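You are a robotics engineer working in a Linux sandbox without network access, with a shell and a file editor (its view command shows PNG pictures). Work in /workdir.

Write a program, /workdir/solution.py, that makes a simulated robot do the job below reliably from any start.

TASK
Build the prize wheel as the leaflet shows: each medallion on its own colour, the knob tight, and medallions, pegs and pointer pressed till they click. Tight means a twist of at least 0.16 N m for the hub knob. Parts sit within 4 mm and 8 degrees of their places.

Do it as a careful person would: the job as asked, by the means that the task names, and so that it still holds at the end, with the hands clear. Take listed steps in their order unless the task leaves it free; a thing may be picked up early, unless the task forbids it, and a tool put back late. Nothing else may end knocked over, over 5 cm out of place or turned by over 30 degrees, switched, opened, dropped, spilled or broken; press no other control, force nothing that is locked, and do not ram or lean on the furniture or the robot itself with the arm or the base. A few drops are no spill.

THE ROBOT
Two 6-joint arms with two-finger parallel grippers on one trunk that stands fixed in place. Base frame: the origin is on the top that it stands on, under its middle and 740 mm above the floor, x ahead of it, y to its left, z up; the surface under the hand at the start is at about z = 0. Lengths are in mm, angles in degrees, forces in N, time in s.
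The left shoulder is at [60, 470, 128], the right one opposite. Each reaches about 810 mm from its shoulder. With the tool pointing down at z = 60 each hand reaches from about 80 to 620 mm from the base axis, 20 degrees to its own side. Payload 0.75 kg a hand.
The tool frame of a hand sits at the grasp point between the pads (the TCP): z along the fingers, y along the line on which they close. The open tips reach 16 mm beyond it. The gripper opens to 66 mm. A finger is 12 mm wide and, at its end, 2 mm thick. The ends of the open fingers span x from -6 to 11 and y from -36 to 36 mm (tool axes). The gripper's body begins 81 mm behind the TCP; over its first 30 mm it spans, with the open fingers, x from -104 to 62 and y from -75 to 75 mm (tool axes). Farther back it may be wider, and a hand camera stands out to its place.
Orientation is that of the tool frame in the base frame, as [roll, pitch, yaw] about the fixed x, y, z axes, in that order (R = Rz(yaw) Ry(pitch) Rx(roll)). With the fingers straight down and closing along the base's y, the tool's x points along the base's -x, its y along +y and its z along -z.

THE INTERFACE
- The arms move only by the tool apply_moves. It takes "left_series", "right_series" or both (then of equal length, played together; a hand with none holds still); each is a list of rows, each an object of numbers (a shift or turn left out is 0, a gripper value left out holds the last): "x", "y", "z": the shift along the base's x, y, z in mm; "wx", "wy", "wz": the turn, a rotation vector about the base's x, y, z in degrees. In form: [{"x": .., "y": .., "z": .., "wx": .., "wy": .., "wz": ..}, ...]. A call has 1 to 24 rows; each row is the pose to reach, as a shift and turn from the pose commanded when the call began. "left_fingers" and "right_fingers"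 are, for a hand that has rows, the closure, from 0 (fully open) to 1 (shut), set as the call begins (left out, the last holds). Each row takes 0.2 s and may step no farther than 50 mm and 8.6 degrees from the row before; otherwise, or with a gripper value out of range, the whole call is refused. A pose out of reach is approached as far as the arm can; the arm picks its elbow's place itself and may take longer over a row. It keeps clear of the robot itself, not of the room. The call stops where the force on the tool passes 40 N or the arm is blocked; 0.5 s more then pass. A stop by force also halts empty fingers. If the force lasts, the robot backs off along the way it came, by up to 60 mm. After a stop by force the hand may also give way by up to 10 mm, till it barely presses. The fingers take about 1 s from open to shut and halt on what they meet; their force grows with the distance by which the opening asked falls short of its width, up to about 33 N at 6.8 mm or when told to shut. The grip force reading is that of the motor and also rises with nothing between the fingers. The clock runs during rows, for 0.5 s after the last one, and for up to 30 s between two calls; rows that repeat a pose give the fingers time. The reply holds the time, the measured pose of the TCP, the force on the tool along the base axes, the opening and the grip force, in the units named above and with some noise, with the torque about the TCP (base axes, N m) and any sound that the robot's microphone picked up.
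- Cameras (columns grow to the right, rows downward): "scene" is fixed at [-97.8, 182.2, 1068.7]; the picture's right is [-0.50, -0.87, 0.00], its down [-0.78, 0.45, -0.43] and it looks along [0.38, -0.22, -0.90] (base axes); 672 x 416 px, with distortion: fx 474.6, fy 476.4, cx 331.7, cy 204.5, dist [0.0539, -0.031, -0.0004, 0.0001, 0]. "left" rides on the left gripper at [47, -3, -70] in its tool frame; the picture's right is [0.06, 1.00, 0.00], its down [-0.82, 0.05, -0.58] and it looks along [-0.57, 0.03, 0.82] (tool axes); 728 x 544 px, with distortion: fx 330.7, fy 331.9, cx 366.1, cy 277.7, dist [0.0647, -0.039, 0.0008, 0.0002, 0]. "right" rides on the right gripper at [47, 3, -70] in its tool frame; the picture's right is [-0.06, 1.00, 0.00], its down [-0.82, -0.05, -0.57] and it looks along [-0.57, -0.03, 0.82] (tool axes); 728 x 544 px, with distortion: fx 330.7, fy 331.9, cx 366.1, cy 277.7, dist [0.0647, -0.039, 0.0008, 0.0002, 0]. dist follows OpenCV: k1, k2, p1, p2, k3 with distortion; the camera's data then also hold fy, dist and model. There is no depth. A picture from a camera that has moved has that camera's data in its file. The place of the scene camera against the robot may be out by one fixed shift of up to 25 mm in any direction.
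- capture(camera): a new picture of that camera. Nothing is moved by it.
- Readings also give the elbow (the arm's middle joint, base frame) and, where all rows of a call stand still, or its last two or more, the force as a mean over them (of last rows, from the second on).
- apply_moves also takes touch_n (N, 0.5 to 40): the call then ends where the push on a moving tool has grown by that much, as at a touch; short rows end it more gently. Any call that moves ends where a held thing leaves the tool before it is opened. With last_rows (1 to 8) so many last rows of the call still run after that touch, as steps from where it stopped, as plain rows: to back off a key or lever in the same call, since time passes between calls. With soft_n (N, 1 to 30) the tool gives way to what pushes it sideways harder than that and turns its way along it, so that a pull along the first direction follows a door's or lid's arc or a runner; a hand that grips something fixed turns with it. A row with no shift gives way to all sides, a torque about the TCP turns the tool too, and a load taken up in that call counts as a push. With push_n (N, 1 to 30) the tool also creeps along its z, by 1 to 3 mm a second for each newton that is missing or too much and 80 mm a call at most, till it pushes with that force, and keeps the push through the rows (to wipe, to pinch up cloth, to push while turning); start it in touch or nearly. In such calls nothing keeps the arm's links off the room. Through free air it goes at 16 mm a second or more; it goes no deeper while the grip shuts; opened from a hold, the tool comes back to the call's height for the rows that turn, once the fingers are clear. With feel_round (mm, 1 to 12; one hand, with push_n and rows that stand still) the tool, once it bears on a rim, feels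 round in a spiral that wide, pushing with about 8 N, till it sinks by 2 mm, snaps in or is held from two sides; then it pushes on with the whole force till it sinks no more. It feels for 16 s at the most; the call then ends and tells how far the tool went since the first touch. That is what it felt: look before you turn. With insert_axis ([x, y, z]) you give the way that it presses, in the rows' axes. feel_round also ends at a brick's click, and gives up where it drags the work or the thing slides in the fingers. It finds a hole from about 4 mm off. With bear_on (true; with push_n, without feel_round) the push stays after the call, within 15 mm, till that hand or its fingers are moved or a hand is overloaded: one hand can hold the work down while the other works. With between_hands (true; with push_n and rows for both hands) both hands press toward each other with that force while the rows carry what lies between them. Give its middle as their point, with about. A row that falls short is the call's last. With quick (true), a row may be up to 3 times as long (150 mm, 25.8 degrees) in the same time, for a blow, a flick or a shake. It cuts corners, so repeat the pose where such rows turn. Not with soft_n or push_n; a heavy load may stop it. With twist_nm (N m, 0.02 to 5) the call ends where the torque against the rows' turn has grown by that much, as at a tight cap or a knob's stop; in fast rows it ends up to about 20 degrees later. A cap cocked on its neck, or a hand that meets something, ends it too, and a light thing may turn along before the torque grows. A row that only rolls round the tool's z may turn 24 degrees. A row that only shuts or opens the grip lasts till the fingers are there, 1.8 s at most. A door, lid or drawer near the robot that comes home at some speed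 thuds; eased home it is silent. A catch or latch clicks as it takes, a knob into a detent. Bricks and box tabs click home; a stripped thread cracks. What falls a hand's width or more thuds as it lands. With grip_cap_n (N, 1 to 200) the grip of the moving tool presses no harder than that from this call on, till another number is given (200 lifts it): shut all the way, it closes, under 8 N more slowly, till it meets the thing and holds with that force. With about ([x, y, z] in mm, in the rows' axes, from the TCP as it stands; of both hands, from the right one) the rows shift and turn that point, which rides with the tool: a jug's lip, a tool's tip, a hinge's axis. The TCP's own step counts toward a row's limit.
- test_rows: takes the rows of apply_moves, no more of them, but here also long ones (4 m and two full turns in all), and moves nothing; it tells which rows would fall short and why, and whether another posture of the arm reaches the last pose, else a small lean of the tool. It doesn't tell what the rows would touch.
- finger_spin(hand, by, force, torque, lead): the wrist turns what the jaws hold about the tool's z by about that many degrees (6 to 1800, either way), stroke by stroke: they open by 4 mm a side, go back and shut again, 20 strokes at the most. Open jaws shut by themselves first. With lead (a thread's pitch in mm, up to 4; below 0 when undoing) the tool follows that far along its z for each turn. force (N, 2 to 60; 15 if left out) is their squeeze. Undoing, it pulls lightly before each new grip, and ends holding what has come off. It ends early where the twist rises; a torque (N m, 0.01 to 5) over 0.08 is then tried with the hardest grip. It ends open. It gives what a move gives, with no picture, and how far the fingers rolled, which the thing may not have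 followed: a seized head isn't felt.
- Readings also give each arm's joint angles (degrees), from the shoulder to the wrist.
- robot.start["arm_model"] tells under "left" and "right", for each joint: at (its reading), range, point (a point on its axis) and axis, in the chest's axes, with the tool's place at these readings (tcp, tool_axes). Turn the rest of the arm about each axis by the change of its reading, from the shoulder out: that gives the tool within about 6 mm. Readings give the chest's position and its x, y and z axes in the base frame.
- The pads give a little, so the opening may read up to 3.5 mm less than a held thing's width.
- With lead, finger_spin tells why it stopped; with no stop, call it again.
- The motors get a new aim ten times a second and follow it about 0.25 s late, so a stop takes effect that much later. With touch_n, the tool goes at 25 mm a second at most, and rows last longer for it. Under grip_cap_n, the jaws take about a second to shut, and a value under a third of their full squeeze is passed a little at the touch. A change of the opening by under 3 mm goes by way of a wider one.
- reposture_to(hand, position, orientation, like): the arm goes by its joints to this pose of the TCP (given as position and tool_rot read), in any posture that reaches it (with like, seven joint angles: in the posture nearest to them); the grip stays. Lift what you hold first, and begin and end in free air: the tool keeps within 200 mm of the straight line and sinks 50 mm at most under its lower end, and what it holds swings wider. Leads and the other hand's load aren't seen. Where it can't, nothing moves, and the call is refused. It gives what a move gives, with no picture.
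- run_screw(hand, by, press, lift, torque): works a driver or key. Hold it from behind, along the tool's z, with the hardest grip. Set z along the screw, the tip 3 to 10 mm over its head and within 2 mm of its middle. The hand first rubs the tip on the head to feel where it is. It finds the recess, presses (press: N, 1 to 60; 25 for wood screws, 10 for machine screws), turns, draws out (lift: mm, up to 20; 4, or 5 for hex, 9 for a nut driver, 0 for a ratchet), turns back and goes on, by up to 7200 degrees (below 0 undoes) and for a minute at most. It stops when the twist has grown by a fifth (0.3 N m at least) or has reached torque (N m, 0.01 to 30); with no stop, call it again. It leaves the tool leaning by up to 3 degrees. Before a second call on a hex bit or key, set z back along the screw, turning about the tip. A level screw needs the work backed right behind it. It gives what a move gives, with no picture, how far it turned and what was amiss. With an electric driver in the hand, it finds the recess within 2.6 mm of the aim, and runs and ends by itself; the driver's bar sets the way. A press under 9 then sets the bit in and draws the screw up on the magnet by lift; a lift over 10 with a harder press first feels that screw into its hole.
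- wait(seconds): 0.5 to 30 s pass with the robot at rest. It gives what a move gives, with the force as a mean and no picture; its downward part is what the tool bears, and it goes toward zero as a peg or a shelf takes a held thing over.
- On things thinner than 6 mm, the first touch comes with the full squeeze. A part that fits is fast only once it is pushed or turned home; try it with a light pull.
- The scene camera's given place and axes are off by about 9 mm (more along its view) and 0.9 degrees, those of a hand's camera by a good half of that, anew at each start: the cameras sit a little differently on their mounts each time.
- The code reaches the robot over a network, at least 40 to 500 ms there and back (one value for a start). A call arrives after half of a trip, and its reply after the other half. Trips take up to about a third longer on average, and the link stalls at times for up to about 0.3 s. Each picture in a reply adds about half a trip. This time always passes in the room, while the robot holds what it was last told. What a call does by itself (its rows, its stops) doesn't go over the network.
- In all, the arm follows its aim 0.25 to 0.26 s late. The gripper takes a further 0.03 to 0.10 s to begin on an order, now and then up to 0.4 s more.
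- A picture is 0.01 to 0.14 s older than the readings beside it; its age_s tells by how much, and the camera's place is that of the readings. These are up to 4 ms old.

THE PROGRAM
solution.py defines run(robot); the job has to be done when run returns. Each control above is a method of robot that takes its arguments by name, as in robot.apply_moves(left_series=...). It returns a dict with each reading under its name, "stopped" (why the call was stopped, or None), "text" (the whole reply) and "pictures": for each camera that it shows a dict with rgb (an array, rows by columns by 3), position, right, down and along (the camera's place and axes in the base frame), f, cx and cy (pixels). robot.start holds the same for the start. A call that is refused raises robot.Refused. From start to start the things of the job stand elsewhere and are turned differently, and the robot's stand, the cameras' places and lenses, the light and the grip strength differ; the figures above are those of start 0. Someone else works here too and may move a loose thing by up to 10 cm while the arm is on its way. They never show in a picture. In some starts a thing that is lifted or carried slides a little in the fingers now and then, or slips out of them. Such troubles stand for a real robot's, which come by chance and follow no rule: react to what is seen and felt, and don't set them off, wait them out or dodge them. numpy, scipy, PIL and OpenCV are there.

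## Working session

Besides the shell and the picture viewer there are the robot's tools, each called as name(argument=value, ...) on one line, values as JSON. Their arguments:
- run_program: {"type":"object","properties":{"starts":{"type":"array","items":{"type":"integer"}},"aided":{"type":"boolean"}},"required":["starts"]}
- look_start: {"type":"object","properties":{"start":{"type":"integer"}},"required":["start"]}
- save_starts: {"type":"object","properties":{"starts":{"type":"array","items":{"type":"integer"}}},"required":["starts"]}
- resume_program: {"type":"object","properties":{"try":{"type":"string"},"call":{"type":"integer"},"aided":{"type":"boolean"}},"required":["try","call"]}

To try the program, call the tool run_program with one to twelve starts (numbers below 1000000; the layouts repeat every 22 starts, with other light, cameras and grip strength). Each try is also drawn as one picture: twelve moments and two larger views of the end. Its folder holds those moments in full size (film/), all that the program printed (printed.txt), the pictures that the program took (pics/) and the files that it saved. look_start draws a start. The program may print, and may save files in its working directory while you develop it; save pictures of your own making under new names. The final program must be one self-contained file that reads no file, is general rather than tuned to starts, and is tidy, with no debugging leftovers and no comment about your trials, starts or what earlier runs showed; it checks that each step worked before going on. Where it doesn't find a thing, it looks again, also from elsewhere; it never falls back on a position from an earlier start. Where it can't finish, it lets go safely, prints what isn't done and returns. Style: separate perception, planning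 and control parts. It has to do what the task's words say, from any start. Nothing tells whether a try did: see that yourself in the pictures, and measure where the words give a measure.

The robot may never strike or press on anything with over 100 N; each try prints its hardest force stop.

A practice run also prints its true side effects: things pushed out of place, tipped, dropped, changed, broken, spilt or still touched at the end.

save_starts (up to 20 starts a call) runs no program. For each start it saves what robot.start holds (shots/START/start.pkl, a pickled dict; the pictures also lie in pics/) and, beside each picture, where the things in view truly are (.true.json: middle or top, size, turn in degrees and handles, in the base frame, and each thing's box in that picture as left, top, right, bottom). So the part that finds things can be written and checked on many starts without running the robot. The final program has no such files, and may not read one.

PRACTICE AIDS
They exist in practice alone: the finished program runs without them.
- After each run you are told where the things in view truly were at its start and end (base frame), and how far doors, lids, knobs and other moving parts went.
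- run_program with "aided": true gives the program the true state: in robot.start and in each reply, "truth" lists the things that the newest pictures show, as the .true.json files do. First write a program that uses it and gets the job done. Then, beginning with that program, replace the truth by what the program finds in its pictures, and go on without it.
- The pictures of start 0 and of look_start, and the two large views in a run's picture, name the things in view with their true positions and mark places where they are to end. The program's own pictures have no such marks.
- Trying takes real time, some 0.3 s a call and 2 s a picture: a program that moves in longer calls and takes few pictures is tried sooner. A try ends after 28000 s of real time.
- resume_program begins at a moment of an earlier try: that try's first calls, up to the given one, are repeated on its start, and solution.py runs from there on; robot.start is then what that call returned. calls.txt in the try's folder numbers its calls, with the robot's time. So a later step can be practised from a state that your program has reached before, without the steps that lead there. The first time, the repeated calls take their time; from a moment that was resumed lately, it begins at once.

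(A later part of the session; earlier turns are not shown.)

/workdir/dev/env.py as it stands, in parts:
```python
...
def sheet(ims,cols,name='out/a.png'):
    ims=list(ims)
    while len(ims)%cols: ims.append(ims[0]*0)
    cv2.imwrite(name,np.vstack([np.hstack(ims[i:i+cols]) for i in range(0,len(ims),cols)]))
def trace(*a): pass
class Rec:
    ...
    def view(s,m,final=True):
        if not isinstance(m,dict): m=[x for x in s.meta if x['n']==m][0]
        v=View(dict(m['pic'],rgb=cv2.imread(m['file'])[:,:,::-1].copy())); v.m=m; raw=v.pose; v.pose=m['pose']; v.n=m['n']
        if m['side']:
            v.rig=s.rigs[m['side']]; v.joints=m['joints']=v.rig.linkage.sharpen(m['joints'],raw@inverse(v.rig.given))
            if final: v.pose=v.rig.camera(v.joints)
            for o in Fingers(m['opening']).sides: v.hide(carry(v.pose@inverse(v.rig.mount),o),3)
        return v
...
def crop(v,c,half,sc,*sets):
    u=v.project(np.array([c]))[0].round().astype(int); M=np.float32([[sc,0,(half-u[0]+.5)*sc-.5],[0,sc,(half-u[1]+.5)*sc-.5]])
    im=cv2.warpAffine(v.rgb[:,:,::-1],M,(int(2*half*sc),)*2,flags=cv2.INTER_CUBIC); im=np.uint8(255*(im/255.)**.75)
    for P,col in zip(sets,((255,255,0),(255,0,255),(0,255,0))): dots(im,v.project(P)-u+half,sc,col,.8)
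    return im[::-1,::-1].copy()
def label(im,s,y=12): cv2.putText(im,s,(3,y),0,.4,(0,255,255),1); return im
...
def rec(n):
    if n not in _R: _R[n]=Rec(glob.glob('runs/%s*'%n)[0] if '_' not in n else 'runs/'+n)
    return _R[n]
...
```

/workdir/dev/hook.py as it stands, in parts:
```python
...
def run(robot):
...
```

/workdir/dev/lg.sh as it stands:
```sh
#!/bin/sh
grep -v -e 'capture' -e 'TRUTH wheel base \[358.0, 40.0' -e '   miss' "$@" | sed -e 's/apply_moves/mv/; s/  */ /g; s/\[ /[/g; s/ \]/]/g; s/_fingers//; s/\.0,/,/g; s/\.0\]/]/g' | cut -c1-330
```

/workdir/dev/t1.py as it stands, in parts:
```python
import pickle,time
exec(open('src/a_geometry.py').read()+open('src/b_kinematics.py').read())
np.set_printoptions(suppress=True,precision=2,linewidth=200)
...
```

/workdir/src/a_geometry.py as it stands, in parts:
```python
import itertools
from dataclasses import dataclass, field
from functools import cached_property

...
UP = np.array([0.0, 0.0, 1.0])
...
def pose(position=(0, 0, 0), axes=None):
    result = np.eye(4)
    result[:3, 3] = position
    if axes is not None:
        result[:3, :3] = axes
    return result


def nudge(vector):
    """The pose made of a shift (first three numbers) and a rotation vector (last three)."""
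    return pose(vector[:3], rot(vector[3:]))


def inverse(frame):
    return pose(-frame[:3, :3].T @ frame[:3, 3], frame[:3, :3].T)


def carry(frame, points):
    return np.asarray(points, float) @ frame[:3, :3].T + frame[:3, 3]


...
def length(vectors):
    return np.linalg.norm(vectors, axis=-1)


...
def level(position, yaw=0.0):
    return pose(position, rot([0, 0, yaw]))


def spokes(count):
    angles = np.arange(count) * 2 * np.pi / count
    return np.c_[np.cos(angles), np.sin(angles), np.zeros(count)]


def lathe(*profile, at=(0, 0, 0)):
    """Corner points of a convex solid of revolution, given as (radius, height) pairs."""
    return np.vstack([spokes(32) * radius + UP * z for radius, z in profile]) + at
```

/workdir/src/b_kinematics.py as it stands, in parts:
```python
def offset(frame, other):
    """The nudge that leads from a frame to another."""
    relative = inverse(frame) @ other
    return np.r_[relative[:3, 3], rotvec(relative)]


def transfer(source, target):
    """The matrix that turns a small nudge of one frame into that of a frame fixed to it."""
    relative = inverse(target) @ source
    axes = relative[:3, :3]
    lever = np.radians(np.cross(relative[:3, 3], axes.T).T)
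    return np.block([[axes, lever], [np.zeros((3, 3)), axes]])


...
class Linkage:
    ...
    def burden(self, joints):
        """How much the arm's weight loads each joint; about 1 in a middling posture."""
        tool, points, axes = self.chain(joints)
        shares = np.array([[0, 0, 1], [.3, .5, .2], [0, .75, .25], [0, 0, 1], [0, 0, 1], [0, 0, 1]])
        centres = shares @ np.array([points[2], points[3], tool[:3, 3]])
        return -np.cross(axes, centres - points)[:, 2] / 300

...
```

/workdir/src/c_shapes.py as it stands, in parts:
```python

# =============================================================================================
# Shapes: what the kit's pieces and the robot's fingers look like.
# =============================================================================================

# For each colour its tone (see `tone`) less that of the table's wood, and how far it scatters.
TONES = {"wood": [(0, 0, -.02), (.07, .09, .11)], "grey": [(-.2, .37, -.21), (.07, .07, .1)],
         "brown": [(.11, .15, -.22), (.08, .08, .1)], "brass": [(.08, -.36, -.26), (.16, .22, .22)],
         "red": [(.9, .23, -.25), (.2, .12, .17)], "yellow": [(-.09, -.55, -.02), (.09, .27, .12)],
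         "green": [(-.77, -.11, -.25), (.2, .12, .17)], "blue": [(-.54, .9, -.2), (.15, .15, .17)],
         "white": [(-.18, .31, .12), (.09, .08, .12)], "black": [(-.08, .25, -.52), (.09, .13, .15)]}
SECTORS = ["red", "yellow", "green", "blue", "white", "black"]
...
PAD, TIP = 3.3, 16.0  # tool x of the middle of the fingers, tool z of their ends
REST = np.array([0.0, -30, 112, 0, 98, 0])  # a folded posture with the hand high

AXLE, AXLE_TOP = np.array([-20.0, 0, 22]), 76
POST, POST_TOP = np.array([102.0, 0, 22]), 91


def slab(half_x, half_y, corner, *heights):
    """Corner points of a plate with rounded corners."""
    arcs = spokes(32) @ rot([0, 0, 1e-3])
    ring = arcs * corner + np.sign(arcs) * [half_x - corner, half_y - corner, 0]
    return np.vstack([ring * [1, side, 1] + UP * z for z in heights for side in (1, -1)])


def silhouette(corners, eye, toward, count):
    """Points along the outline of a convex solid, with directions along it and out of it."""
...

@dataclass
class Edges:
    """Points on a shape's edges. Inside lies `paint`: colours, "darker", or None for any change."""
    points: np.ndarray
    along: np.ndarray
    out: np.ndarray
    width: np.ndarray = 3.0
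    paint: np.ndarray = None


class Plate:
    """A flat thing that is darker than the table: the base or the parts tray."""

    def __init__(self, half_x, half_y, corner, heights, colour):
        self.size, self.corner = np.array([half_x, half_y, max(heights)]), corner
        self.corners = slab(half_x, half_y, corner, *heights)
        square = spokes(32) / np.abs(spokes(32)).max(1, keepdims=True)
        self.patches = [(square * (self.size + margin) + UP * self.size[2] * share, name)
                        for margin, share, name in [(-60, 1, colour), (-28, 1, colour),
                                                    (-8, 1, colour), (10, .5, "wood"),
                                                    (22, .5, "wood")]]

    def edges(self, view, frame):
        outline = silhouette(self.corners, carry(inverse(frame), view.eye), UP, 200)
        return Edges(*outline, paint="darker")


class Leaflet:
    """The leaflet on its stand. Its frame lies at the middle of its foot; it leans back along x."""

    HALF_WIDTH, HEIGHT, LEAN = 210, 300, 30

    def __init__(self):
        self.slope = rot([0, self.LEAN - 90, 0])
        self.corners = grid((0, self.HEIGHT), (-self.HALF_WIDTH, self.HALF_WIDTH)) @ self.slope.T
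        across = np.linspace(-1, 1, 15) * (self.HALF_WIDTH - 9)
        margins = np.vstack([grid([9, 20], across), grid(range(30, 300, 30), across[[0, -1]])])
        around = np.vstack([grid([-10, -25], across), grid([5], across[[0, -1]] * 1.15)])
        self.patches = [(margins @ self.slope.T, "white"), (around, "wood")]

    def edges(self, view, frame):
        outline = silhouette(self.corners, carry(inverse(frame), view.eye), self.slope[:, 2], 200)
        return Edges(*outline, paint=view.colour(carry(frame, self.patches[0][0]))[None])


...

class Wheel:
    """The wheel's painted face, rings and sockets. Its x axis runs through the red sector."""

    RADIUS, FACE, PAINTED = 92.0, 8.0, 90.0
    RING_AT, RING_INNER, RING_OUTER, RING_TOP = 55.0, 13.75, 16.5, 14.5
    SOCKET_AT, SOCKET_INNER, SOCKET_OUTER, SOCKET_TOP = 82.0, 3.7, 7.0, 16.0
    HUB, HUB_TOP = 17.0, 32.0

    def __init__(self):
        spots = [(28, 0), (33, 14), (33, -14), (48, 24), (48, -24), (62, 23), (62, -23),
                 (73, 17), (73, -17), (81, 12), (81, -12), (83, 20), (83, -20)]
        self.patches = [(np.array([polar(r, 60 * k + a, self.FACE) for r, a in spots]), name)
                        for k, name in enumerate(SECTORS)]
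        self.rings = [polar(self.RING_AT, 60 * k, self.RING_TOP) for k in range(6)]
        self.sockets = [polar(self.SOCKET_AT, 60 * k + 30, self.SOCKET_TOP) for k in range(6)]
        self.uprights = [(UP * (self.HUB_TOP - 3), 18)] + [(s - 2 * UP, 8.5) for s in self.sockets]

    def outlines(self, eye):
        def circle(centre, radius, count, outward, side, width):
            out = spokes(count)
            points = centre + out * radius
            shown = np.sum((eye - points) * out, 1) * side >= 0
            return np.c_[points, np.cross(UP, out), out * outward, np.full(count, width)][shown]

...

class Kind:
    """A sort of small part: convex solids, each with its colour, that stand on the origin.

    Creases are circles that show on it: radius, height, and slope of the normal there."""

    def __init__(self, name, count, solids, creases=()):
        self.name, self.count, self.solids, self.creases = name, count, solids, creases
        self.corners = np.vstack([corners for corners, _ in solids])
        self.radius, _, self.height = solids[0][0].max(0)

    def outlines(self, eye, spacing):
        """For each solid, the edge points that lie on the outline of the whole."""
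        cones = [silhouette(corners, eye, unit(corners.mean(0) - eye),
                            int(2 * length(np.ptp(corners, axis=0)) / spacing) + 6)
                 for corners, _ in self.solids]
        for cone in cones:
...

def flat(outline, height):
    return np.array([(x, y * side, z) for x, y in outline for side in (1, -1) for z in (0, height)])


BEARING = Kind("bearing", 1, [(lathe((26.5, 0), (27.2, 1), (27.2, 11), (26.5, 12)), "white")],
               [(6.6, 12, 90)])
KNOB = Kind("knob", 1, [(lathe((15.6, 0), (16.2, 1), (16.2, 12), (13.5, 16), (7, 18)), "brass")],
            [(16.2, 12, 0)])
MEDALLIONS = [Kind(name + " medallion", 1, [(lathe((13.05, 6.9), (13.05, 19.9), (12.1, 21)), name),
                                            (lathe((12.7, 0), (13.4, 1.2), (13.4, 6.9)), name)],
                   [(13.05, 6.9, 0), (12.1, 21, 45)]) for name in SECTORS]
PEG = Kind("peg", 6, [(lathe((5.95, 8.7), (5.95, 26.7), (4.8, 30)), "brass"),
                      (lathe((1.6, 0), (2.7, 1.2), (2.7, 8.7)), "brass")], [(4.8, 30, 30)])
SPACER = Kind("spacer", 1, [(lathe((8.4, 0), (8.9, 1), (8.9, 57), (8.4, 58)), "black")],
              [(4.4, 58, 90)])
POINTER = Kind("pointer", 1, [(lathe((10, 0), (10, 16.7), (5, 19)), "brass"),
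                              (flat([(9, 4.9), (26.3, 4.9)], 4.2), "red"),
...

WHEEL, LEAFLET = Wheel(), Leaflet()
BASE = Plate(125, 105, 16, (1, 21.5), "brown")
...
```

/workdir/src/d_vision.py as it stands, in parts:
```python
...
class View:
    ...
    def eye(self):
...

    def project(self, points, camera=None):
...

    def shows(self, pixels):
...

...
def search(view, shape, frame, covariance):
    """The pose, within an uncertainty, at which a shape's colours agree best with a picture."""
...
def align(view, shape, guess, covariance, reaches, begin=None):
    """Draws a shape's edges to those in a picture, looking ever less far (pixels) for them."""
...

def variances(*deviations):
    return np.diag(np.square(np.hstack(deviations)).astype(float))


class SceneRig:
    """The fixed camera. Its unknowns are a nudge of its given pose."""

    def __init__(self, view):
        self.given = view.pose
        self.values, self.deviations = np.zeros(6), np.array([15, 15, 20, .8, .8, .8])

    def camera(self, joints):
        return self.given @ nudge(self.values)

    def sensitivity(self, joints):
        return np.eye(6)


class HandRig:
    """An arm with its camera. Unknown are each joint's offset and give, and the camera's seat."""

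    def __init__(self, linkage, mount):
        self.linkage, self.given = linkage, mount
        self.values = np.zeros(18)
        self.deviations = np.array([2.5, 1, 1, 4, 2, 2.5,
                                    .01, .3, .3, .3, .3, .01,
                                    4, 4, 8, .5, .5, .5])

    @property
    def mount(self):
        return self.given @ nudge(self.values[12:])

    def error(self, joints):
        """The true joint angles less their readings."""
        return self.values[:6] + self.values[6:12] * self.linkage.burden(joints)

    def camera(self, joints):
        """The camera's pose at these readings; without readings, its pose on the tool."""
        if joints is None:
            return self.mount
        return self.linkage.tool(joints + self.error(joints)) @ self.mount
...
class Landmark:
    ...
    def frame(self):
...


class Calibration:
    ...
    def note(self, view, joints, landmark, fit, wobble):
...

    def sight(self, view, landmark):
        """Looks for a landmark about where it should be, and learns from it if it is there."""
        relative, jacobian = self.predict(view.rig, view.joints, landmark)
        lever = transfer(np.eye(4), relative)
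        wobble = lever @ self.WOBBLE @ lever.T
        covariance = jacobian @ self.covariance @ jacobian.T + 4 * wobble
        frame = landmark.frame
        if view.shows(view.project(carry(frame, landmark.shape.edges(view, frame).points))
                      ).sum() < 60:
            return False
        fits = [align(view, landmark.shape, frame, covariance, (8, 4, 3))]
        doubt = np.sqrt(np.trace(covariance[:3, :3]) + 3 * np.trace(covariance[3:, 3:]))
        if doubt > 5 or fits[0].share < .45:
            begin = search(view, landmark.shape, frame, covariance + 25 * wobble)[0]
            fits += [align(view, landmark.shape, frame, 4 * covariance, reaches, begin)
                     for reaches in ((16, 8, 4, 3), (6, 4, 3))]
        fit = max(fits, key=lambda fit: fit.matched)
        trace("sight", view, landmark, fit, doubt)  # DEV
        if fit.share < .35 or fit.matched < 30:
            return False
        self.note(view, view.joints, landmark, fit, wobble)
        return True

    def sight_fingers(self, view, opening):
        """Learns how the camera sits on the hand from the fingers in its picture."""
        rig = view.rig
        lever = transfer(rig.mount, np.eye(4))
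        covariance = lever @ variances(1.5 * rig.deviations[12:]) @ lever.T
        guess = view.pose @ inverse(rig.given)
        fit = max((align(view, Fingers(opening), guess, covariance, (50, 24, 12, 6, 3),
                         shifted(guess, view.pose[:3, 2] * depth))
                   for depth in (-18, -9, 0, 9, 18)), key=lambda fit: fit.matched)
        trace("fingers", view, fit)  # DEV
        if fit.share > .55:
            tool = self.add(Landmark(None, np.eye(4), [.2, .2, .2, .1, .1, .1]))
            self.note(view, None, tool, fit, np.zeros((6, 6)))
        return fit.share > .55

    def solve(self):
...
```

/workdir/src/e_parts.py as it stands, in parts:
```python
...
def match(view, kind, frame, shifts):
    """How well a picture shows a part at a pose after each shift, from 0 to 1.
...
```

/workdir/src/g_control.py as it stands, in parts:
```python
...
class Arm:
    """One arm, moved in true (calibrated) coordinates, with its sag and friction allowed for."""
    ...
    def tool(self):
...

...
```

View /workdir/out/a.png

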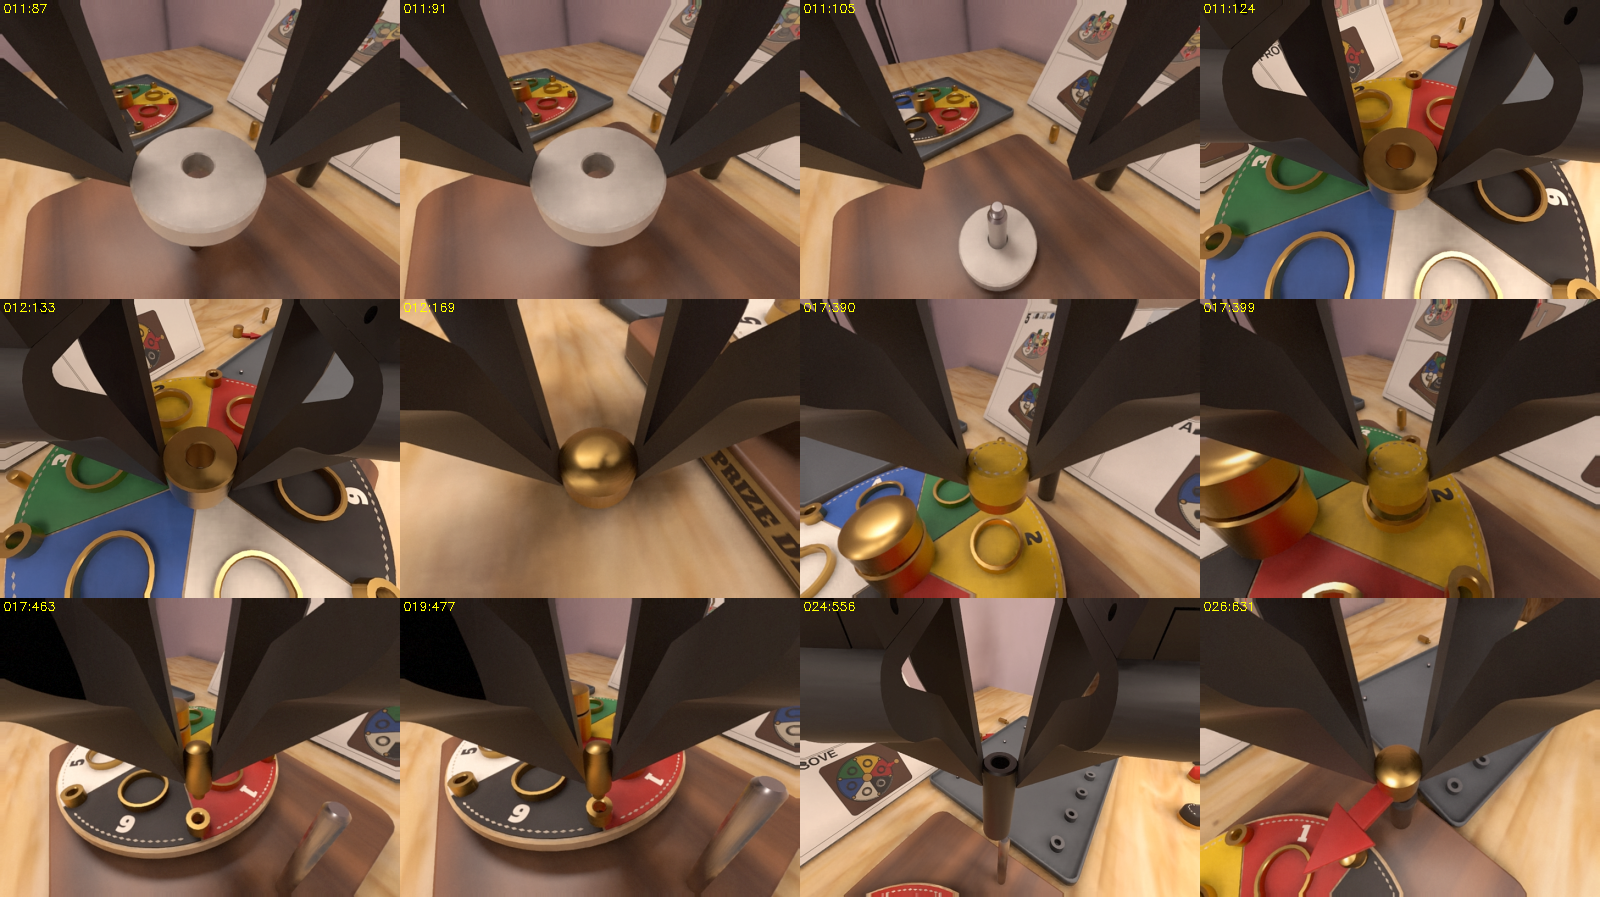

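```bash
cd /workdir; python3 - <<'E'
exec(open('dev/env.py').read())
for n in ['011','012','017','019','024','027']:
    r=rec(n); P=r.D['plays']; print(n); run=[]
    for a,b in zip(P,P[1:]):
        d=b[1]-a[1]
        if a[0]==b[0] and d[1]>0 and np.abs(np.delete(d,1)).max()<1e-6:
            rig=r.rigs[a[0]]; L=rig.linkage
            tip=lambda q:carry(L.tool(q+rig.error(q)),[PAD,0,14])
            lag=lambda p:(p[1]-(p[2]-Arm.SAG*L.burden(p[2])))
            run.append('  %s r%d step %.2f lag %.2f>%.2f j3 %.2f j5 %.2f z %.1f dz %.1f fz %.1f'%(a[0][0],length((tip(a[2])-L.shoulder)[:2]),d[1],lag(a)[1],lag(b)[1],lag(b)[2],lag(b)[4],tip(b[2])[2],tip(b[2])[2]-tip(a[2])[2],b[3][2]))
    print('\n'.join(run[:9]))
E
dev/lg.sh runs/015_start0/log.txt | grep -v ' T ' | tail -32 | cut -c1-210
```

```text
 settle [0.42 -0.64 1.52]
#340 mv left 1 {'left': 1.0} t 660.9 [361.2 63.9 89.9] f [5.8 -8.5 3.6] tq [0.32 0.04 0.01] op 30.7 32.5 
 tip [359.52 53.12 75.46]
#342 mv left 20 {'twist_nm': 0.2} t 668.3 [360.1 64.3 89.6] f [1.7 -1.9 0.4] tq [0.04 0.15 -0.39] op 30.5 33.1 stopped in row 15 (left hand): the torque grew by the amount asked; the commanded pose is now the m
 tip [355.27 55.42 75.11]
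#344 mv left 3 {} t 670.3 [360.1 64.3 89.6] f [-0.3 -1.1 0.7] tq [0.02 0.05 0.41] op 30.5 33.8 
 tip [355.36 55.43 75.22]
#346 mv left 3 {} t 672.4 [360.1 64.3 89.6] f [-1. -0.7 0.1] tq [0.02 -0.01 0.41] op 30.5 32.2 
 tip [355.31 55.66 75.18]
#348 mv left 3 {} t 674.4 [360.1 64.4 89.6] f [-1.5 0.6 -0.3] tq [-0.05 -0.02 0.43] op 30.5 33.0 
 tip [355.47 55.84 75.27]
#350 mv left 3 {} t 676.5 [360.1 64.4 89.6] f [-2.5 2.9 0.5] tq [-0.13 -0.09 0.45] op 30.5 33.4 
 tip [355.27 56.01 75.14]
#352 mv left 3 {} t 678.7 [360.1 64.4 89.6] f [-1.8 2.8 0.3] tq [-0.15 -0.07 0.45] op 30.5 33.1 
 tip [355.08 56.26 75.32]
#354 mv left 3 {} t 680.7 [360.2 64.4 89.6] f [-3. 2.5 -0.1] tq [-0.1 -0.09 0.55] op 30.5 33.2 
 tip [355.05 56.25 75.]
#356 mv left 3 {} t 682.7 [360.2 64.4 89.6] f [-2.3 0.2 0.3] tq [-0.02 -0.09 0.66] op 30.7 33.1 
 tip [355.15 56.35 75.17]
#358 mv left 3 {} t 684.6 [360. 64.4 89.6] f [-3.4 1.4 -0.4] tq [-0.18 -0.13 0.58] op 30.8 33.1 
 tip [354.93 56.3 75.21]
#360 mv left 3 {} t 686.5 [359.6 64.3 89.6] f [-3.3 2.8 -0.3] tq [-0.22 -0.15 0.56] op 30.9 32.8 
 tip [354.34 56.29 75.44]
#362 mv left 3 {} t 688.6 [359.1 64.3 89.6] f [2.7 -5.5 5.1] tq [0.1 0.14 0.54] op 30.9 33.4 
 tip [353.85 56.43 75.15]
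CHECKPOINT 363 knob on
#364 mv left 8 {} t 691.6 [359. 64.3 89.6] f [0.6 0. 0.8] tq [-0.2 0.05 -0.03] op 30.9 33.2 
#365 mv left 1 {'left': 0.0} t 693.0 [359.1 64.4 89.6] f [0.2 -0.3 -0.2] tq [-0.01 0.11 0.] op 65.9 0.1 
#366 mv left 3 {} t 694.5 [358.6 65.7 125.2] f [-1.5 0.8 -5.6] tq [-0.08 -0.08 -0.11] op 65.9 0.0 
 tip [353.31 57.92 111.05]
#368 mv left 18 {} t 699.5 [249.2 514.4 257.3] f [5. 0.1 3.8] tq [-0.02 -0.16 0.12] op 65.9 0.1 
CHECKPOINT 368 knob doneTraceback (most recent call last):
  File "<stdin>", line 3, in <module>
KeyError: 'plays'
```

```bash
cd /workdir; python3 - <<'E'
exec(open('dev/env.py').read())
for n in ['017','019','024','027']:
    r=rec(n); P=r.D.get('plays',[]); print(n); run=[]
    for a,b in zip(P,P[1:]):
        d=b[1]-a[1]
        if a[0]==b[0] and d[1]>0 and np.abs(np.delete(d,1)).max()<1e-6:
            rig=r.rigs[a[0]]; L=rig.linkage
            tip=lambda q:carry(L.tool(q+rig.error(q)),[PAD,0,14])
            lag=lambda p:(p[1]-(p[2]-Arm.SAG*L.burden(p[2])))
            run.append('  %s r%d step %.2f lag %.2f>%.2f j3 %.2f j5 %.2f z %.1f dz %.1f fz %.1f'%(a[0][0],length((tip(a[2])-L.shoulder)[:2]),d[1],lag(a)[1],lag(b)[1],lag(b)[2],lag(b)[4],tip(b[2])[2],tip(b[2])[2]-tip(a[2])[2],b[3][2]))
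    print('\n'.join(run[:12]))
E
dev/lg.sh runs/015_start0/log.txt | grep -e twist -e ' T ' -e TRUTH -e '#3[456]' | tail -36 | sed 's/\[[^]]*\] f \[[^]]*\]//' | cut -c1-110
```

```text
017

019

024
  l r612 step 0.50 lag 0.91>0.98 j3 0.26 j5 0.09 z 137.2 dz -4.1 fz 7.4
  l r612 step 0.50 lag 0.98>1.00 j3 -0.10 j5 0.12 z 129.8 dz -7.5 fz 1.3
027
  r r502 step 0.50 lag 0.73>0.79 j3 0.25 j5 -0.33 z 99.2 dz -2.9 fz -2.6
  r r502 step 0.50 lag 0.79>1.01 j3 0.13 j5 -0.12 z 96.1 dz -3.2 fz 0.8
  r r502 step 0.50 lag 1.01>1.15 j3 0.04 j5 -0.08 z 92.4 dz -3.7 fz -0.7
  r r502 step 0.50 lag 1.15>1.34 j3 0.32 j5 -0.24 z 91.1 dz -1.3 fz 2.8
  r r387 step 0.30 lag 0.57>0.66 j3 -0.07 j5 0.17 z 22.1 dz -2.4 fz 2.8
  r r387 step 0.30 lag 0.66>0.67 j3 0.02 j5 -0.04 z 20.9 dz -1.2 fz 2.2
#309 mv left 20 {'twist_nm': 0.2} t 573.0  tq [-0.07 -0.11 0.14] op 31.1 33.1 
 T knob [361, 57, 79] yaw 164 tilt 0 [70, 88]
#317 mv left 20 {'twist_nm': 0.2} t 597.0  tq [0.2 0.1 0.14] op 31.1 33.5 
 T knob [361, 57, 78] yaw 65 tilt 0 [69, 87]
#319 mv left 20 {'twist_nm': 0.2} t 602.4  tq [0.04 0.34 0.15] op 31.1 33.3 
 T knob [361, 57, 78] yaw -35 tilt 0 [69, 87]
#321 mv left 20 {'twist_nm': 0.2} t 607.8  tq [-0.16 -0.08 0.17] op 30.9 33.0 
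 T knob [361, 57, 78] yaw -135 tilt 0 [69, 87]
#329 mv left 20 {'twist_nm': 0.2} t 631.6  tq [0.07 0.01 0.14] op 30.9 33.1 
 T knob [361, 57, 77] yaw 126 tilt 0 [68, 86]
#331 mv left 20 {'twist_nm': 0.2} t 637.0  tq [-0.13 0.1 0.18] op 30.9 32.8 
 T knob [361, 57, 77] yaw 26 tilt 0 [68, 86]
#333 mv left 20 {'twist_nm': 0.2} t 642.4  tq [0.02 -0.12 0.16] op 30.9 33.0 
 T knob [361, 57, 77] yaw -73 tilt 0 [68, 86]
#340 mv left 1 {'left': 1.0} t 660.9  tq [0.32 0.04 0.01] op 30.7 32.5 
 T knob [361, 57, 77] yaw -71 tilt 0 [68, 86]
#342 mv left 20 {'twist_nm': 0.2} t 668.3  tq [0.04 0.15 -0.39] op 30.5 33.1 stopped in row 15 (left hand): th
 T knob [361, 57, 76] yaw -136 tilt 0 [67, 85]
#344 mv left 3 {} t 670.3  tq [0.02 0.05 0.41] op 30.5 33.8 
#346 mv left 3 {} t 672.4  tq [0.02 -0.01 0.41] op 30.5 32.2 
 T knob [361, 57, 76] yaw -138 tilt 0 [67, 85]
#348 mv left 3 {} t 674.4  tq [-0.05 -0.02 0.43] op 30.5 33.0 
 T knob [361, 57, 76] yaw -140 tilt 0 [67, 85]
#350 mv left 3 {} t 676.5  tq [-0.13 -0.09 0.45] op 30.5 33.4 
 T knob [361, 57, 76] yaw -142 tilt 0 [67, 85]
#352 mv left 3 {} t 678.7  tq [-0.15 -0.07 0.45] op 30.5 33.1 
 T knob [361, 57, 76] yaw -144 tilt 0 [67, 85]
#354 mv left 3 {} t 680.7  tq [-0.1 -0.09 0.55] op 30.5 33.2 
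#356 mv left 3 {} t 682.7  tq [-0.02 -0.09 0.66] op 30.7 33.1 
#358 mv left 3 {} t 684.6  tq [-0.18 -0.13 0.58] op 30.8 33.1 
#360 mv left 3 {} t 686.5  tq [-0.22 -0.15 0.56] op 30.9 32.8 
#362 mv left 3 {} t 688.6  tq [0.1 0.14 0.54] op 30.9 33.4 
#364 mv left 8 {} t 691.6  tq [-0.2 0.05 -0.03] op 30.9 33.2 
#365 mv left 1 {'left': 0.0} t 693.0  tq [-0.01 0.11 0.] op 65.9 0.1 
#366 mv left 3 {} t 694.5  tq [-0.08 -0.08 -0.11] op 65.9 0.0 
#368 mv left 18 {} t 699.5  tq [-0.02 -0.16 0.12] op 65.9 0.1 
```

```bash
cd /workdir; cat runs/*/log.txt | grep -o -e "\['[a-zA-Z][^]]*\]" -e 'stopped in.*' | sed 's/[0-9.]\+/N/g' | sort | uniq -c | sort -rn | cut -c1-260 | head -20; dev/lg.sh runs/019_start0/log.txt | grep -e '#4[78]' | cut -c1-150; python3 -c "
import pickle; d=pickle.load(open('shots/0/start.pkl','rb')); print(d.keys())"; ls runs/027_start0; free -m
```

```text
      4 ['stopped']
      3 ['heard: snap']
      3 ['fingers rolled: N', 'strokes: N', 'stopped: the arm has no room for the strokes']
      2 ['left hand out of reach, approached as far as the arm can: row N (row N: joint N at its end (N is at the shoulder); short by N mm and N degrees)']
      2 ['fingers rolled: N', 'strokes: N']
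      1 stopped in row N (left hand): the torque grew by the amount asked; the commanded pose is now the measured one ['stopped in row N (left hand): the torque grew by the amount asked; the commanded pose is now the measured one']
      1 stopped in row N (left hand): the force on the tool changed by as much as was asked; the commanded pose now lies on the row's line, as far along as the tool got ["stopped in row N (left hand): the force on the tool changed by as much as was asked; the 
      1 stopped in row N (left hand): the force on the tool changed by as much as was asked; the commanded pose now lies on the row's line, as far along as the tool got
      1 ['the right tool went since the first touch: [-N, -N, -N]
#472 mv right 8 {} t 866.1 [334.2 -14.5 87.9] f [3.1 6.3 1.3] tq [-0.16 0.04 -0.01] op 10.5 33.1 
#473 mv right 8 {} t 868.6 [333. -16.1 86.] f [0. 2.9 0.6] tq [-0.2 0.03 0.01] op 10.5 33.1 
#474 mv right 8 {} t 871.0 [332.7 -16.8 84.8] f [-2.1 -3.3 -1.8] tq [0.09 -0.07 -0.05] op 10.5 32.6 
#475 mv right 8 {} t 873.4 [333.3 -16.5 84.2] f [-2.9 -5.5 -2.6] tq [0.04 0.01 -0.02] op 10.5 32.8 
#476 mv right 8 {} t 875.9 [334.1 -15. 86.4] f [-0.7 -1.1 -2.5] tq [0.02 0.02 -0.01] op 10.5 32.9 
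#478 mv right 4 {} t 878.1 [333.9 -15.6 80.3] f [-2.9 -5.7 2.2] tq [-0.12 0.08 -0.02] op 10.5 32.8 
#480 mv right 4 {} t 880.4 [334.1 -15.7 77.7] f [-2. -5.7 4.2] tq [-0.04 0.01 -0.06] op 10.5 33.1 
#482 mv right 4 {} t 882.8 [334.1 -15.4 76.5] f [-3.1 -5.7 6.9] tq [-0.17 0.14 -0.03] op 10.5 33.1 
#484 mv right 4 {} t 884.9 [334.5 -15.6 74.6] f [-6.1 -10.4 9.5] tq [-0.05 0.06 -0.01] op 10.5 32.9 
#486 mv right 4 {} t 887.1 [334.7 -15.5 70.8] f [-2.7 -5.9 9.3] tq [-0.26 0.18 0.05] op 10.5 33.1 ['heard: snap']
#488 mv right 2 {} t 888.8 [334.9 -15.6 71.1] f [1.6 1.8 0.7] tq [-0.07 0.05 -0.05] op 10.5 33.0 
#489 mv right 4 {'right': 0.62} t 890.6 [335.2 -15.4 71.3] f [0.3 2.8 -0.5] tq [-0.15 0.07 -0.04] op 25.5 0.0 
dict_keys(['stopped', 'text', 'clock', 'left_position', 'left_tool_rot', 'left_wrist_force', 'left_torque', 'left_opening', 'left_grip_force', 'left_joint angles', 'left_elbow', 'right_position', 'right_tool_rot', 'right_wrist_force', 'right_torque', 'right_opening', 'right_grip_force', 'right_joint angles', 'right_elbow', 'chest position', 'chest axes', 'pictures', 'arm_model'])
calls.txt
ck637.pkl
ck651.pkl
ck671.pkl
ck690.pkl
ck702.pkl
film
film.png
log.pkl
log.txt
pics
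printed.txt
solution.py
               total        used        free      shared  buff/cache   available
Mem:            3984         332        3615          13         259        3651
Swap:              0           0           0
```

```bash
cd /workdir; for r in 018 017 012 011 024; do echo $r; dev/lg.sh runs/${r}_start0/log.txt | python3 -c "
import sys,re
o='';prev=''
for l in sys.stdin:
    m=re.match(r'#(\d+) mv \w+ (\d+) (\{.*\}) t \S+ \[\S+ \S+ (\S+)\] f \[\S+ \S+ (\S+)\]',l)
    if m:
        s='%s/%s%s '%(m[4],m[5],'SNAP' if 'snap' in l else '')
        if m[2] in '234' and m[3]=='{}': o+=(('#'+m[1]+' '+prev+'| ') if not o else '')+s
        else:
            if o.count('/')>3: print(o)
            o=''
        prev=s
"; done; grep ' T ' runs/018_start0/log.txt | sed 's/  */ /g' | tr '\n' ';' | cut -c1-1800
```

```text
018
#481 80.8/1. | 77.6/3.2 76.2/5.9 75./10.2 
#498 85.1/0.4 | 79.3/2.8 78./6. 77.7/8.6 87.2/-5.7 
#511 82.2/-1.4 | 78.5/3.1 77.9/7.2 75.6/7.3 
#525 82.3/-1.5 | 78.7/0.9 76.7/4.1 75.6/8.4 
#542 83.5/-1.9 | 78.8/2.4 78./5.8 77.6/9.4 87.3/-6. 
#559 82.2/-1.2 | 78.6/3.3 78.2/5.6 75.6/5.7 
#575 82.3/-3. | 78.6/2.5 76.4/3. 75.2/7.7 
#586 82.5/-1.2 | 79.4/2.9 76.5/2.8 75.7/6. 
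#598 82.3/-2. | 78.5/3.3 76.5/5.1 75./8.1 
017
#401 77.6/-2.1 | 78.2/1.5 72.9/-0.8 70.5/-0.7 69.1/2.1SNAP 69.1/4.9 68.9/6.1 68.7/7.4 68.1/10.9 67.7/15.2 67.6/14.9 67.7/16. 67.5/18.1 67.4/18.3 67.4/21.7 67.2/24.2 66.9/24.9 66.6/26.1 66.5/32.6 
012
011
024
#566 160./-2.8 | 154.7/2. 150.7/7.4 143.3/1.3 132.7/2.7 
 T base [361, 37, 45] yaw -90 tilt 0 [0, 91]; T wheel [360, 58, 50] yaw -78 tilt 0 [34, 66]; T medallion [413, 41, 53] yaw 8 tilt 0 [42, 63]; T knob [361, 57, 76] yaw -144 tilt 0 [67, 85]; T peg [335, -22, 70] yaw 174 tilt 0 [55, 85]; T peg [332, -425, 15] yaw 98 tilt 0 [0, 30]; T base [361, 38, 45] yaw -90 tilt 0 [0, 91]; T wheel [361, 58, 50] yaw -77 tilt 0 [34, 66]; T medallion [414, 42, 53] yaw 9 tilt 0 [42, 63]; T knob [361, 58, 76] yaw -144 tilt 0 [67, 85]; T peg [338, -19, 66] yaw 177 tilt 5 [51, 82]; T wheel [361, 58, 50] yaw -78 tilt 1 [32, 69]; T medallion [413, 41, 53] yaw 8 tilt 1 [42, 64]; T peg [337, -19, 63] yaw 179 tilt 7 [47, 79]; T wheel [361, 57, 51] yaw -77 tilt 2 [31, 70]; T medallion [413, 41, 53] yaw 9 tilt 2 [42, 64]; T peg [338, -19, 62] yaw 179 tilt 8 [46, 78]; T wheel [361, 57, 51] yaw -77 tilt 2 [31, 71]; T peg [338, -19, 61] yaw 179 tilt 10 [45, 77]; T wheel [361, 58, 51] yaw -79 tilt 2 [30, 71]; T medallion [413, 40, 53] yaw 7 tilt 2 [42, 64]; T peg [336, -18, 67] yaw 179 tilt 10 [50, 83]; T wheel [361, 58, 50] yaw -79 tilt 0 [34, 66]; T medallion [413, 40, 53] yaw 7 tilt 0 [42, 63]; T peg [334, -21, 71] yaw 180 tilt 9 [55, 87]; T wheel [361, 58, 50] yaw -79 tilt 1 [33, 68]; T medallion [413, 40, 53] yaw 7 tilt 1 [42, 64]; T peg [334, -22, 65] yaw 180 tilt 9 [49, 81]; T wheel [361, 58, 51] yaw -79 tilt 2 [31, 71]; T peg [334, -22, 64] yaw 180 tilt 9 [48, 80]; T medallion [413, 40, 53] yaw 7 tilt 2 [42, 65]; T peg [334, -21, 63] yaw 180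 tilt 9 [47, 80]; T peg [334, -22, 73] yaw 180 tilt 9 [57, 89]; T peg [332, -18, 68] yaw 180 tilt 9 [52, 84]; T peg [332, -18, 64] yaw 180 tilt 9 [48, 80]; T medallion [413, 39, 54] yaw 7 tilt 2 [42, 65]; T peg [333, -17, 64] yaw 180 tilt 9 [48, 80]; T wheel [361, 58, 51] yaw -80 tilt 2 [30, 71]; T medallion [
```

```bash
cd /workdir; cp -r src dev/src_v1; python3 - <<'E'
import re
s=open('src/c_shapes.py').read()
head=s[:s.index('class Plate:')]
leaf=s[s.index('class Leaflet:'):s.index('class Wheel:')]
head=head.replace('''REST = np''','''GRIP = np.array([PAD, 0, TIP - 5])  # the point of the tool at which parts are pinched
REST = np''').replace('''AXLE, AXLE_TOP = np.array([-20.0, 0, 22]), 76
POST, POST_TOP = np.array([102.0, 0, 22]), 91
''','''AXLE_AT, POST_AT = pose([-20, 0, 22]), pose([102, 0, 22])  # on the base
''')
leaf=leaf.replace('''        across = np.linspace''','''        middle = pose(axes=self.slope) @ pose([self.HEIGHT / 2, 0, -150])
        self.blocks = [Block(middle, self.HEIGHT / 2, self.HALF_WIDTH, 150)]
        across = np.linspace''')
head=head.replace('''@dataclass
class Edges:''','''@dataclass
class Block:
    """An obstacle: a box with rounded corners that stands on its frame."""
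    frame: np.ndarray
    half_x: float
    half_y: float
    height: float
    corner: float = 0.0


def drum(at, radius, height):
    return Block(pose(at), radius, radius, height, radius)


@dataclass
class Edges:''')
plate='''class Plate:
    """A flat thing that is darker than the table: the base or a tray."""

    def __init__(self, half_x, half_y, corner, floor, rim, colour, fittings=()):
        self.size, self.floor = np.array([half_x, half_y, rim]), floor
        self.corners = slab(half_x, half_y, corner, 1, rim)
        square = spokes(32) / np.abs(spokes(32)).max(1, keepdims=True)
        self.patches = [(square * (self.size + margin) + UP * rim * share, name)
                        for margin, share, name in [(-60, 1, colour), (-28, 1, colour),
                                                    (-8, 1, colour), (10, .5, "wood"),
                                                    (22, .5, "wood")]]
        self.blocks = [Block(np.eye(4), half_x, half_y, floor, corner), *fittings]
        for side in (1, -1) if rim > floor else ():
            self.blocks += [Block(pose([side * (half_x - 2), 0, 0]), 3, half_y, rim + 1, 3),
                            Block(pose([0, side * (half_y - 2), 0]), half_x, 3, rim + 1, 3)]

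    def edges(self, view, frame):
        outline = silhouette(self.corners, carry(inverse(frame), view.eye), UP, 200)
        return Edges(*outline, paint="darker")


'''
kind=s[s.index('class Kind:'):s.index('def flat(')]
kind=kind.replace('''    Creases are circles that show on it: radius, height, and slope of the normal there."""

    def __init__(self, name, count, solids, creases=()):
        self.name, self.count, self.solids, self.creases = name, count, solids, creases
''','''    It is held by its first solid, at the height `pinch`. Creases are circles that show on it:
    radius, height, and slope of the normal there."""

    def __init__(self, name, pinch, solids, creases=()):
        self.name, self.pinch, self.solids, self.creases = name, pinch, solids, creases
''').replace('''solids[0][0].max(0)
''','''solids[0][0].max(0)
        self.blocks = []
        for corners, _ in solids:
            half = np.ptp(corners, axis=0) / 2
            self.blocks.append(Block(pose(corners.min(0) + half * [1, 1, 0]), *half[:2],
                                     2 * half[2], half[:2].min()))
''')
wheel=s[s.index('class Wheel:'):s.index('class Kind:')]
wheel=wheel.replace('class Wheel:','class Wheel(Kind):').replace('''    """The wheel's painted face, rings and sockets. Its x axis runs through the red sector."""''','''    """The wheel with its painted face, rings and sockets. Its x axis runs through the red sector.

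    `fitted` gives the top and the radius of each part on it, which hides what lies behind."""''').replace('def __init__(self):','def __init__(self, fitted=()):').replace('''for s in self.sockets]
''','''for s in self.sockets]
        self.uprights += fitted
        drums = [(self.HUB, UP * self.HUB_TOP), (self.RADIUS, UP * self.FACE)]
        drums += [(self.RING_OUTER, top) for top in self.rings]
        drums += [(self.SOCKET_OUTER, top) for top in self.sockets]
        super().__init__("wheel", 17, [(lathe((radius, -top[2]), (radius, 0), at=top), "brass")
                                       for radius, top in drums])
''')
tail=s[s.index('def flat('):]
for n,p in (('"bearing", 1','"bearing", 7'),('"knob", 1','"knob", 7'),('" medallion", 1','" medallion", 15'),('"peg", 6','"peg", 18'),('"spacer", 1','"spacer", 42'),('"pointer", 1','"pointer", 12')): tail=tail.replace(n,p)
tail=tail[:tail.index('WHEEL, LEAFLET')]+'''AXLE = Kind("axle", 0, [(lathe((6, 0), (6, 42), (4, 44)), "grey"),
                        (lathe((4, 44), (4, 53), (3, 54)), "grey")])
POST = Kind("post", 0, [(lathe((4, 0), (4, 67), (2.5, 69)), "grey")])
SOCKET = Kind("socket", 0, [(lathe((7, 0), (7, 8)), "brass")], [(7, 8, 45), (3.7, 8, 90)])
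WHEEL, LEAFLET = Wheel(), Leaflet()
BASE = Plate(125, 105, 16, 22, 21.5, "brown",
             [drum(AXLE_AT[:3, 3], 6, 54), drum(POST_AT[:3, 3], 4, 69)])
WHEEL_TRAY = Plate(109, 109, 8.5, 4, 12, "grey")
PARTS_TRAY = Plate(144, 114, 8.5, 4, 12, "grey",
                   [drum([x, -82, 0], 8, 12) for x in range(-115, 116, 46)]
                   + [drum([x, y, 0], 3, 9) for x, y in ((-110, 82), (16, 82), (94, 82), (87, 1))])
'''
open('src/c_shapes.py','w').write(head+plate+leaf+kind+wheel+tail)

s=open('src/d_vision.py').read()
s=s.replace('''

# =============================================================================================
# Perception, second part: where the cameras and the large things truly are.
# =============================================================================================

def variances(*deviations):
    return np.diag(np.square(np.hstack(deviations)).astype(float))

''','''

def variances(*deviations):
    return np.diag(np.square(np.hstack(deviations)).astype(float))


def in_sight(view, shape, frame):
    """How many of a shape's edge points lie in a picture."""
    return view.shows(view.project(carry(frame, shape.edges(view, frame).points))).sum()


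def recognise(view, shape, guess, covariance):
    """The fit of a large thing near a guess, found by its colours if need be; else None."""
    if in_sight(view, shape, guess) < 60:
        return None
    fits = [align(view, shape, guess, covariance, (8, 4, 3))]
    doubt = np.sqrt(np.trace(covariance[:3, :3]) + 3 * np.trace(covariance[3:, 3:]))
    if doubt > 5 or fits[0].share < .45:
        begin = search(view, shape, guess, covariance + variances(3, 3, 2, .5, .5, .5))[0]
        fits += [align(view, shape, guess, 4 * covariance, reaches, begin)
                 for reaches in ((16, 8, 4, 3), (6, 4, 3))]
    fit = max(fits, key=lambda fit: fit.matched)
    trace("sight", shape, guess, fit, doubt)  # DEV
    return fit if fit.share > .35 and fit.matched > 30 else None


@dataclass
class Estimate:
    """A pose, the covariance of a nudge of it, and the share of edges that last bore it out."""
    frame: np.ndarray
    covariance: np.ndarray
    share: float = 0.0

    def at(self, place):
        """The estimate of a frame that is fixed to this one."""
        lever = transfer(np.eye(4), place)
        return Estimate(self.frame @ place, lever @ self.covariance @ lever.T, self.share)

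    def loosened(self, centre, *deviations):
        """With further doubt, given as a nudge of another frame."""
        lever = transfer(centre, self.frame)
        return replace(self, covariance=self.covariance + lever @ variances(*deviations) @ lever.T)

    def updated(self, fit):
        information = np.linalg.inv(self.covariance) + fit.information
        return Estimate(fit.frame, np.linalg.inv(information), fit.share)

    def refined(self, view, shape, count=6):
        """With what a picture tells about a small shape, fitted from several first guesses."""
        root = np.linalg.cholesky(self.covariance)
        tries = np.vstack([np.zeros(6), np.random.default_rng(0).normal(0, 1, (count - 1, 6))])
        fits = [align(view, shape, self.frame, self.covariance, (7, 4, 3, 2),
                      self.frame @ nudge(root @ draw)) for draw in tries]
        return self.updated(max(fits, key=lambda fit: fit.matched - np.sum(
            np.linalg.solve(root, offset(self.frame, fit.frame)) ** 2) / 2))


# =============================================================================================
# Perception, second part: where the cameras and the large things truly are.
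# =============================================================================================
''')
a=s.index('        frame = landmark.frame\n'); b=s.index('    def sight_fingers')
s=s[:a]+'''        fit = recognise(view, landmark.shape, landmark.frame, covariance)
        if fit:
            self.note(view, view.joints, landmark, fit, wobble)
        return fit

'''+s[b:]
open('src/d_vision.py','w').write(s)
s=open('src/a_geometry.py').read().replace('import dataclass, field','import dataclass, replace').replace('import cached_property','import cached_property, lru_cache')
open('src/a_geometry.py','w').write(s)
E
cat > dev/an17.py <<'E'
exec(open('dev/env.py').read())
ims=[]
def tr(v,name): return [t for t in v.m['truth'] if name in t['name']][0]
def show(v,k,f,txt,half=None,z=None):
    c=carry(f,UP*(z or k.corners[:,2].max()/2)); half=int((half or np.hypot(k.radius,k.corners[:,2].max()/2)*1.2)*331/length(c-v.eye))+2
    ims.append(label(cv2.resize(crop(v,c,half,300/2/half,carry(f,k.edges(v,f).points[::2])),(300,300)),txt))
for sp,k,at in [('011:81',AXLE,AXLE_AT),('011:105',AXLE,AXLE_AT),('011:103',AXLE,AXLE_AT),('011:105',BEARING,AXLE_AT),('024:514',POST,POST_AT),('024:517',POST,POST_AT),('024:554',POST,POST_AT),('024:556',POST,POST_AT),('024:565',POST,POST_AT),('017:463',POST,POST_AT)]:
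    d,n=sp.split(':'); v=rec(d).view(int(n))
    try: t=tr(v,'wheel base')
    except: continue
    e=Estimate(level([*t['centre'][:2],0],t['yaw']),variances(2.5,2.5,1.5,.4,.4,1.2))
    fit=recognise(v,BASE,e.frame,e.covariance); e1=(e.updated(fit) if fit else e).at(at); t0=time.time()
    e2=e1.loosened(e1.frame,.5,.5,.3,.1,.1,.1).refined(v,k)
    print(sp,k.name,in_sight(v,BASE,e.frame),fit and round(fit.share,2),'base',offset(e.at(at).frame,e1.frame),np.sqrt(np.diag(e1.covariance))[:3],'guide %.2f'%e2.share,offset(e1.frame,e2.frame),'%.2f'%(time.time()-t0))
    show(v,k,e2.frame,sp)
for sp in '017:463 017:470 019:477 019:491 017:390'.split():
    d,n=sp.split(':'); v=rec(d).view(int(n)); t=tr(v,'prize')
    e=Estimate(level([*t['centre'][:2],34],t['yaw']),variances(2.5,2.5,1.5,.7,.7,3)); t0=time.time()
    W=Wheel([(UP*49,17)]); fit=recognise(v,W,e.frame,e.covariance); t1=time.time()-t0
    at=min([pose(s-8*UP) for s in W.sockets],key=lambda a:length(v.project((e.frame@a)[:3,3])-[366,180])); e1=e.updated(fit).at(at)
    e2=e1.loosened(e1.frame,1,1,.1,.1,.1,.1).refined(v,SOCKET)
    print(sp,round(fit.share,2),'wheel',offset(e.at(at).frame,e1.frame),np.sqrt(np.diag(e1.covariance))[:3],'guide %.2f'%e2.share,offset(e1.frame,e2.frame),'%.2f'%t1)
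    show(v,SOCKET,e1.frame,sp,14)
sheet(ims,5)
E
python3 dev/an17.py
```

```text
011:81 axle 2 None base [0. 0. 0. 0. 0. 0.] [2.5  2.54 1.51] guide 0.00 [0. 0. 0. 0. 0. 0.] 0.13
011:105 axle 89 0.79 base [ 0.93 -1.23 -0.49 -0.12  0.02 -0.52] [0.57 0.51 0.29] guide 0.40 [ 0.73 -0.09 -0.2   0.03  0.21  0.05] 0.12
011:103 axle 47 None base [0. 0. 0. 0. 0. 0.] [2.5  2.54 1.51] guide 0.40 [ 0.84 -0.2   1.5  -0.09  0.08 -0.  ] 0.13
011:105 bearing 89 0.79 base [ 0.93 -1.23 -0.49 -0.12  0.02 -0.52] [0.57 0.51 0.29] guide 0.65 [ 0.26  0.2   0.26 -0.02  0.06 -0.02] 0.17
024:514 post 113 0.5 base [-3.09 -2.18 -0.77 -0.06  0.   -0.81] [0.28 1.03 0.82] guide 0.63 [ 1.13  1.44 -1.46 -0.02  0.42  0.46] 0.15
024:517 post 115 0.52 base [ 2.27 -1.83 -0.44 -0.05 -0.09 -0.76] [1.68 0.6  0.28] guide 0.70 [-2.69  0.22  0.34 -0.09 -0.25 -0.  ] 0.13
024:554 post 77 0.54 base [-1.   -4.35 -1.18 -0.12  0.14 -0.74] [0.77 1.01 1.29] guide 0.20 [ 0.36  0.07 -0.12 -0.02  0.02 -0.01] 0.14
024:556 post 59 None base [0. 0. 0. 0. 0. 0.] [2.5  3.29 1.66] guide 0.63 [-0.08 -4.46 -0.52  0.08  0.11 -1.02] 0.12
024:565 post 61 0.59 base [-0.4  -4.41 -1.09 -0.12  0.14 -0.74] [0.71 1.11 1.47] guide 0.57 [ 0.49 -0.01 -0.37  0.12  0.13  0.06] 0.10
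017:463 post 89 0.74 base [ 0.06 -2.29 -1.18 -0.11  0.18 -0.83] [0.2  0.41 0.38] guide 0.62 [ 0.27  0.31  0.51 -0.22 -0.1   0.01] 0.14
017:463 0.47 wheel [ 1.04 -0.37  0.04 -0.35  0.66 -0.04] [0.26 0.24 0.5 ] guide 0.75 [-0.75  0.69 -0.26 -0.    0.11  0.03] 0.33
017:470 0.41 wheel [ 1.05 -0.15 -0.01 -0.32  0.79 -0.11] [0.5  0.34 0.66] guide 0.64 [-0.91  0.94 -0.31  0.02  0.12  0.02] 0.31
019:477 0.44 wheel [ 0.88 -0.31 -0.04 -0.35  0.72 -0.05] [0.32 0.28 0.53] guide 0.68 [-0.88  0.81 -0.3   0.01  0.14  0.01] 0.29
019:491 0.47 wheel [ 0.77 -1.45  0.32 -0.12  0.53 -0.4 ] [0.19 0.23 0.48] guide 0.52 [-0.84  0.6  -0.07  0.01  0.03  0.01] 0.34
017:390 0.4 wheel [ 0.22 -1.34  0.55  0.03  0.76  0.11] [0.33 0.14 0.59] guide 0.22 [ 0.58  1.36  0.27  0.1  -0.02 -0.04] 0.32
```

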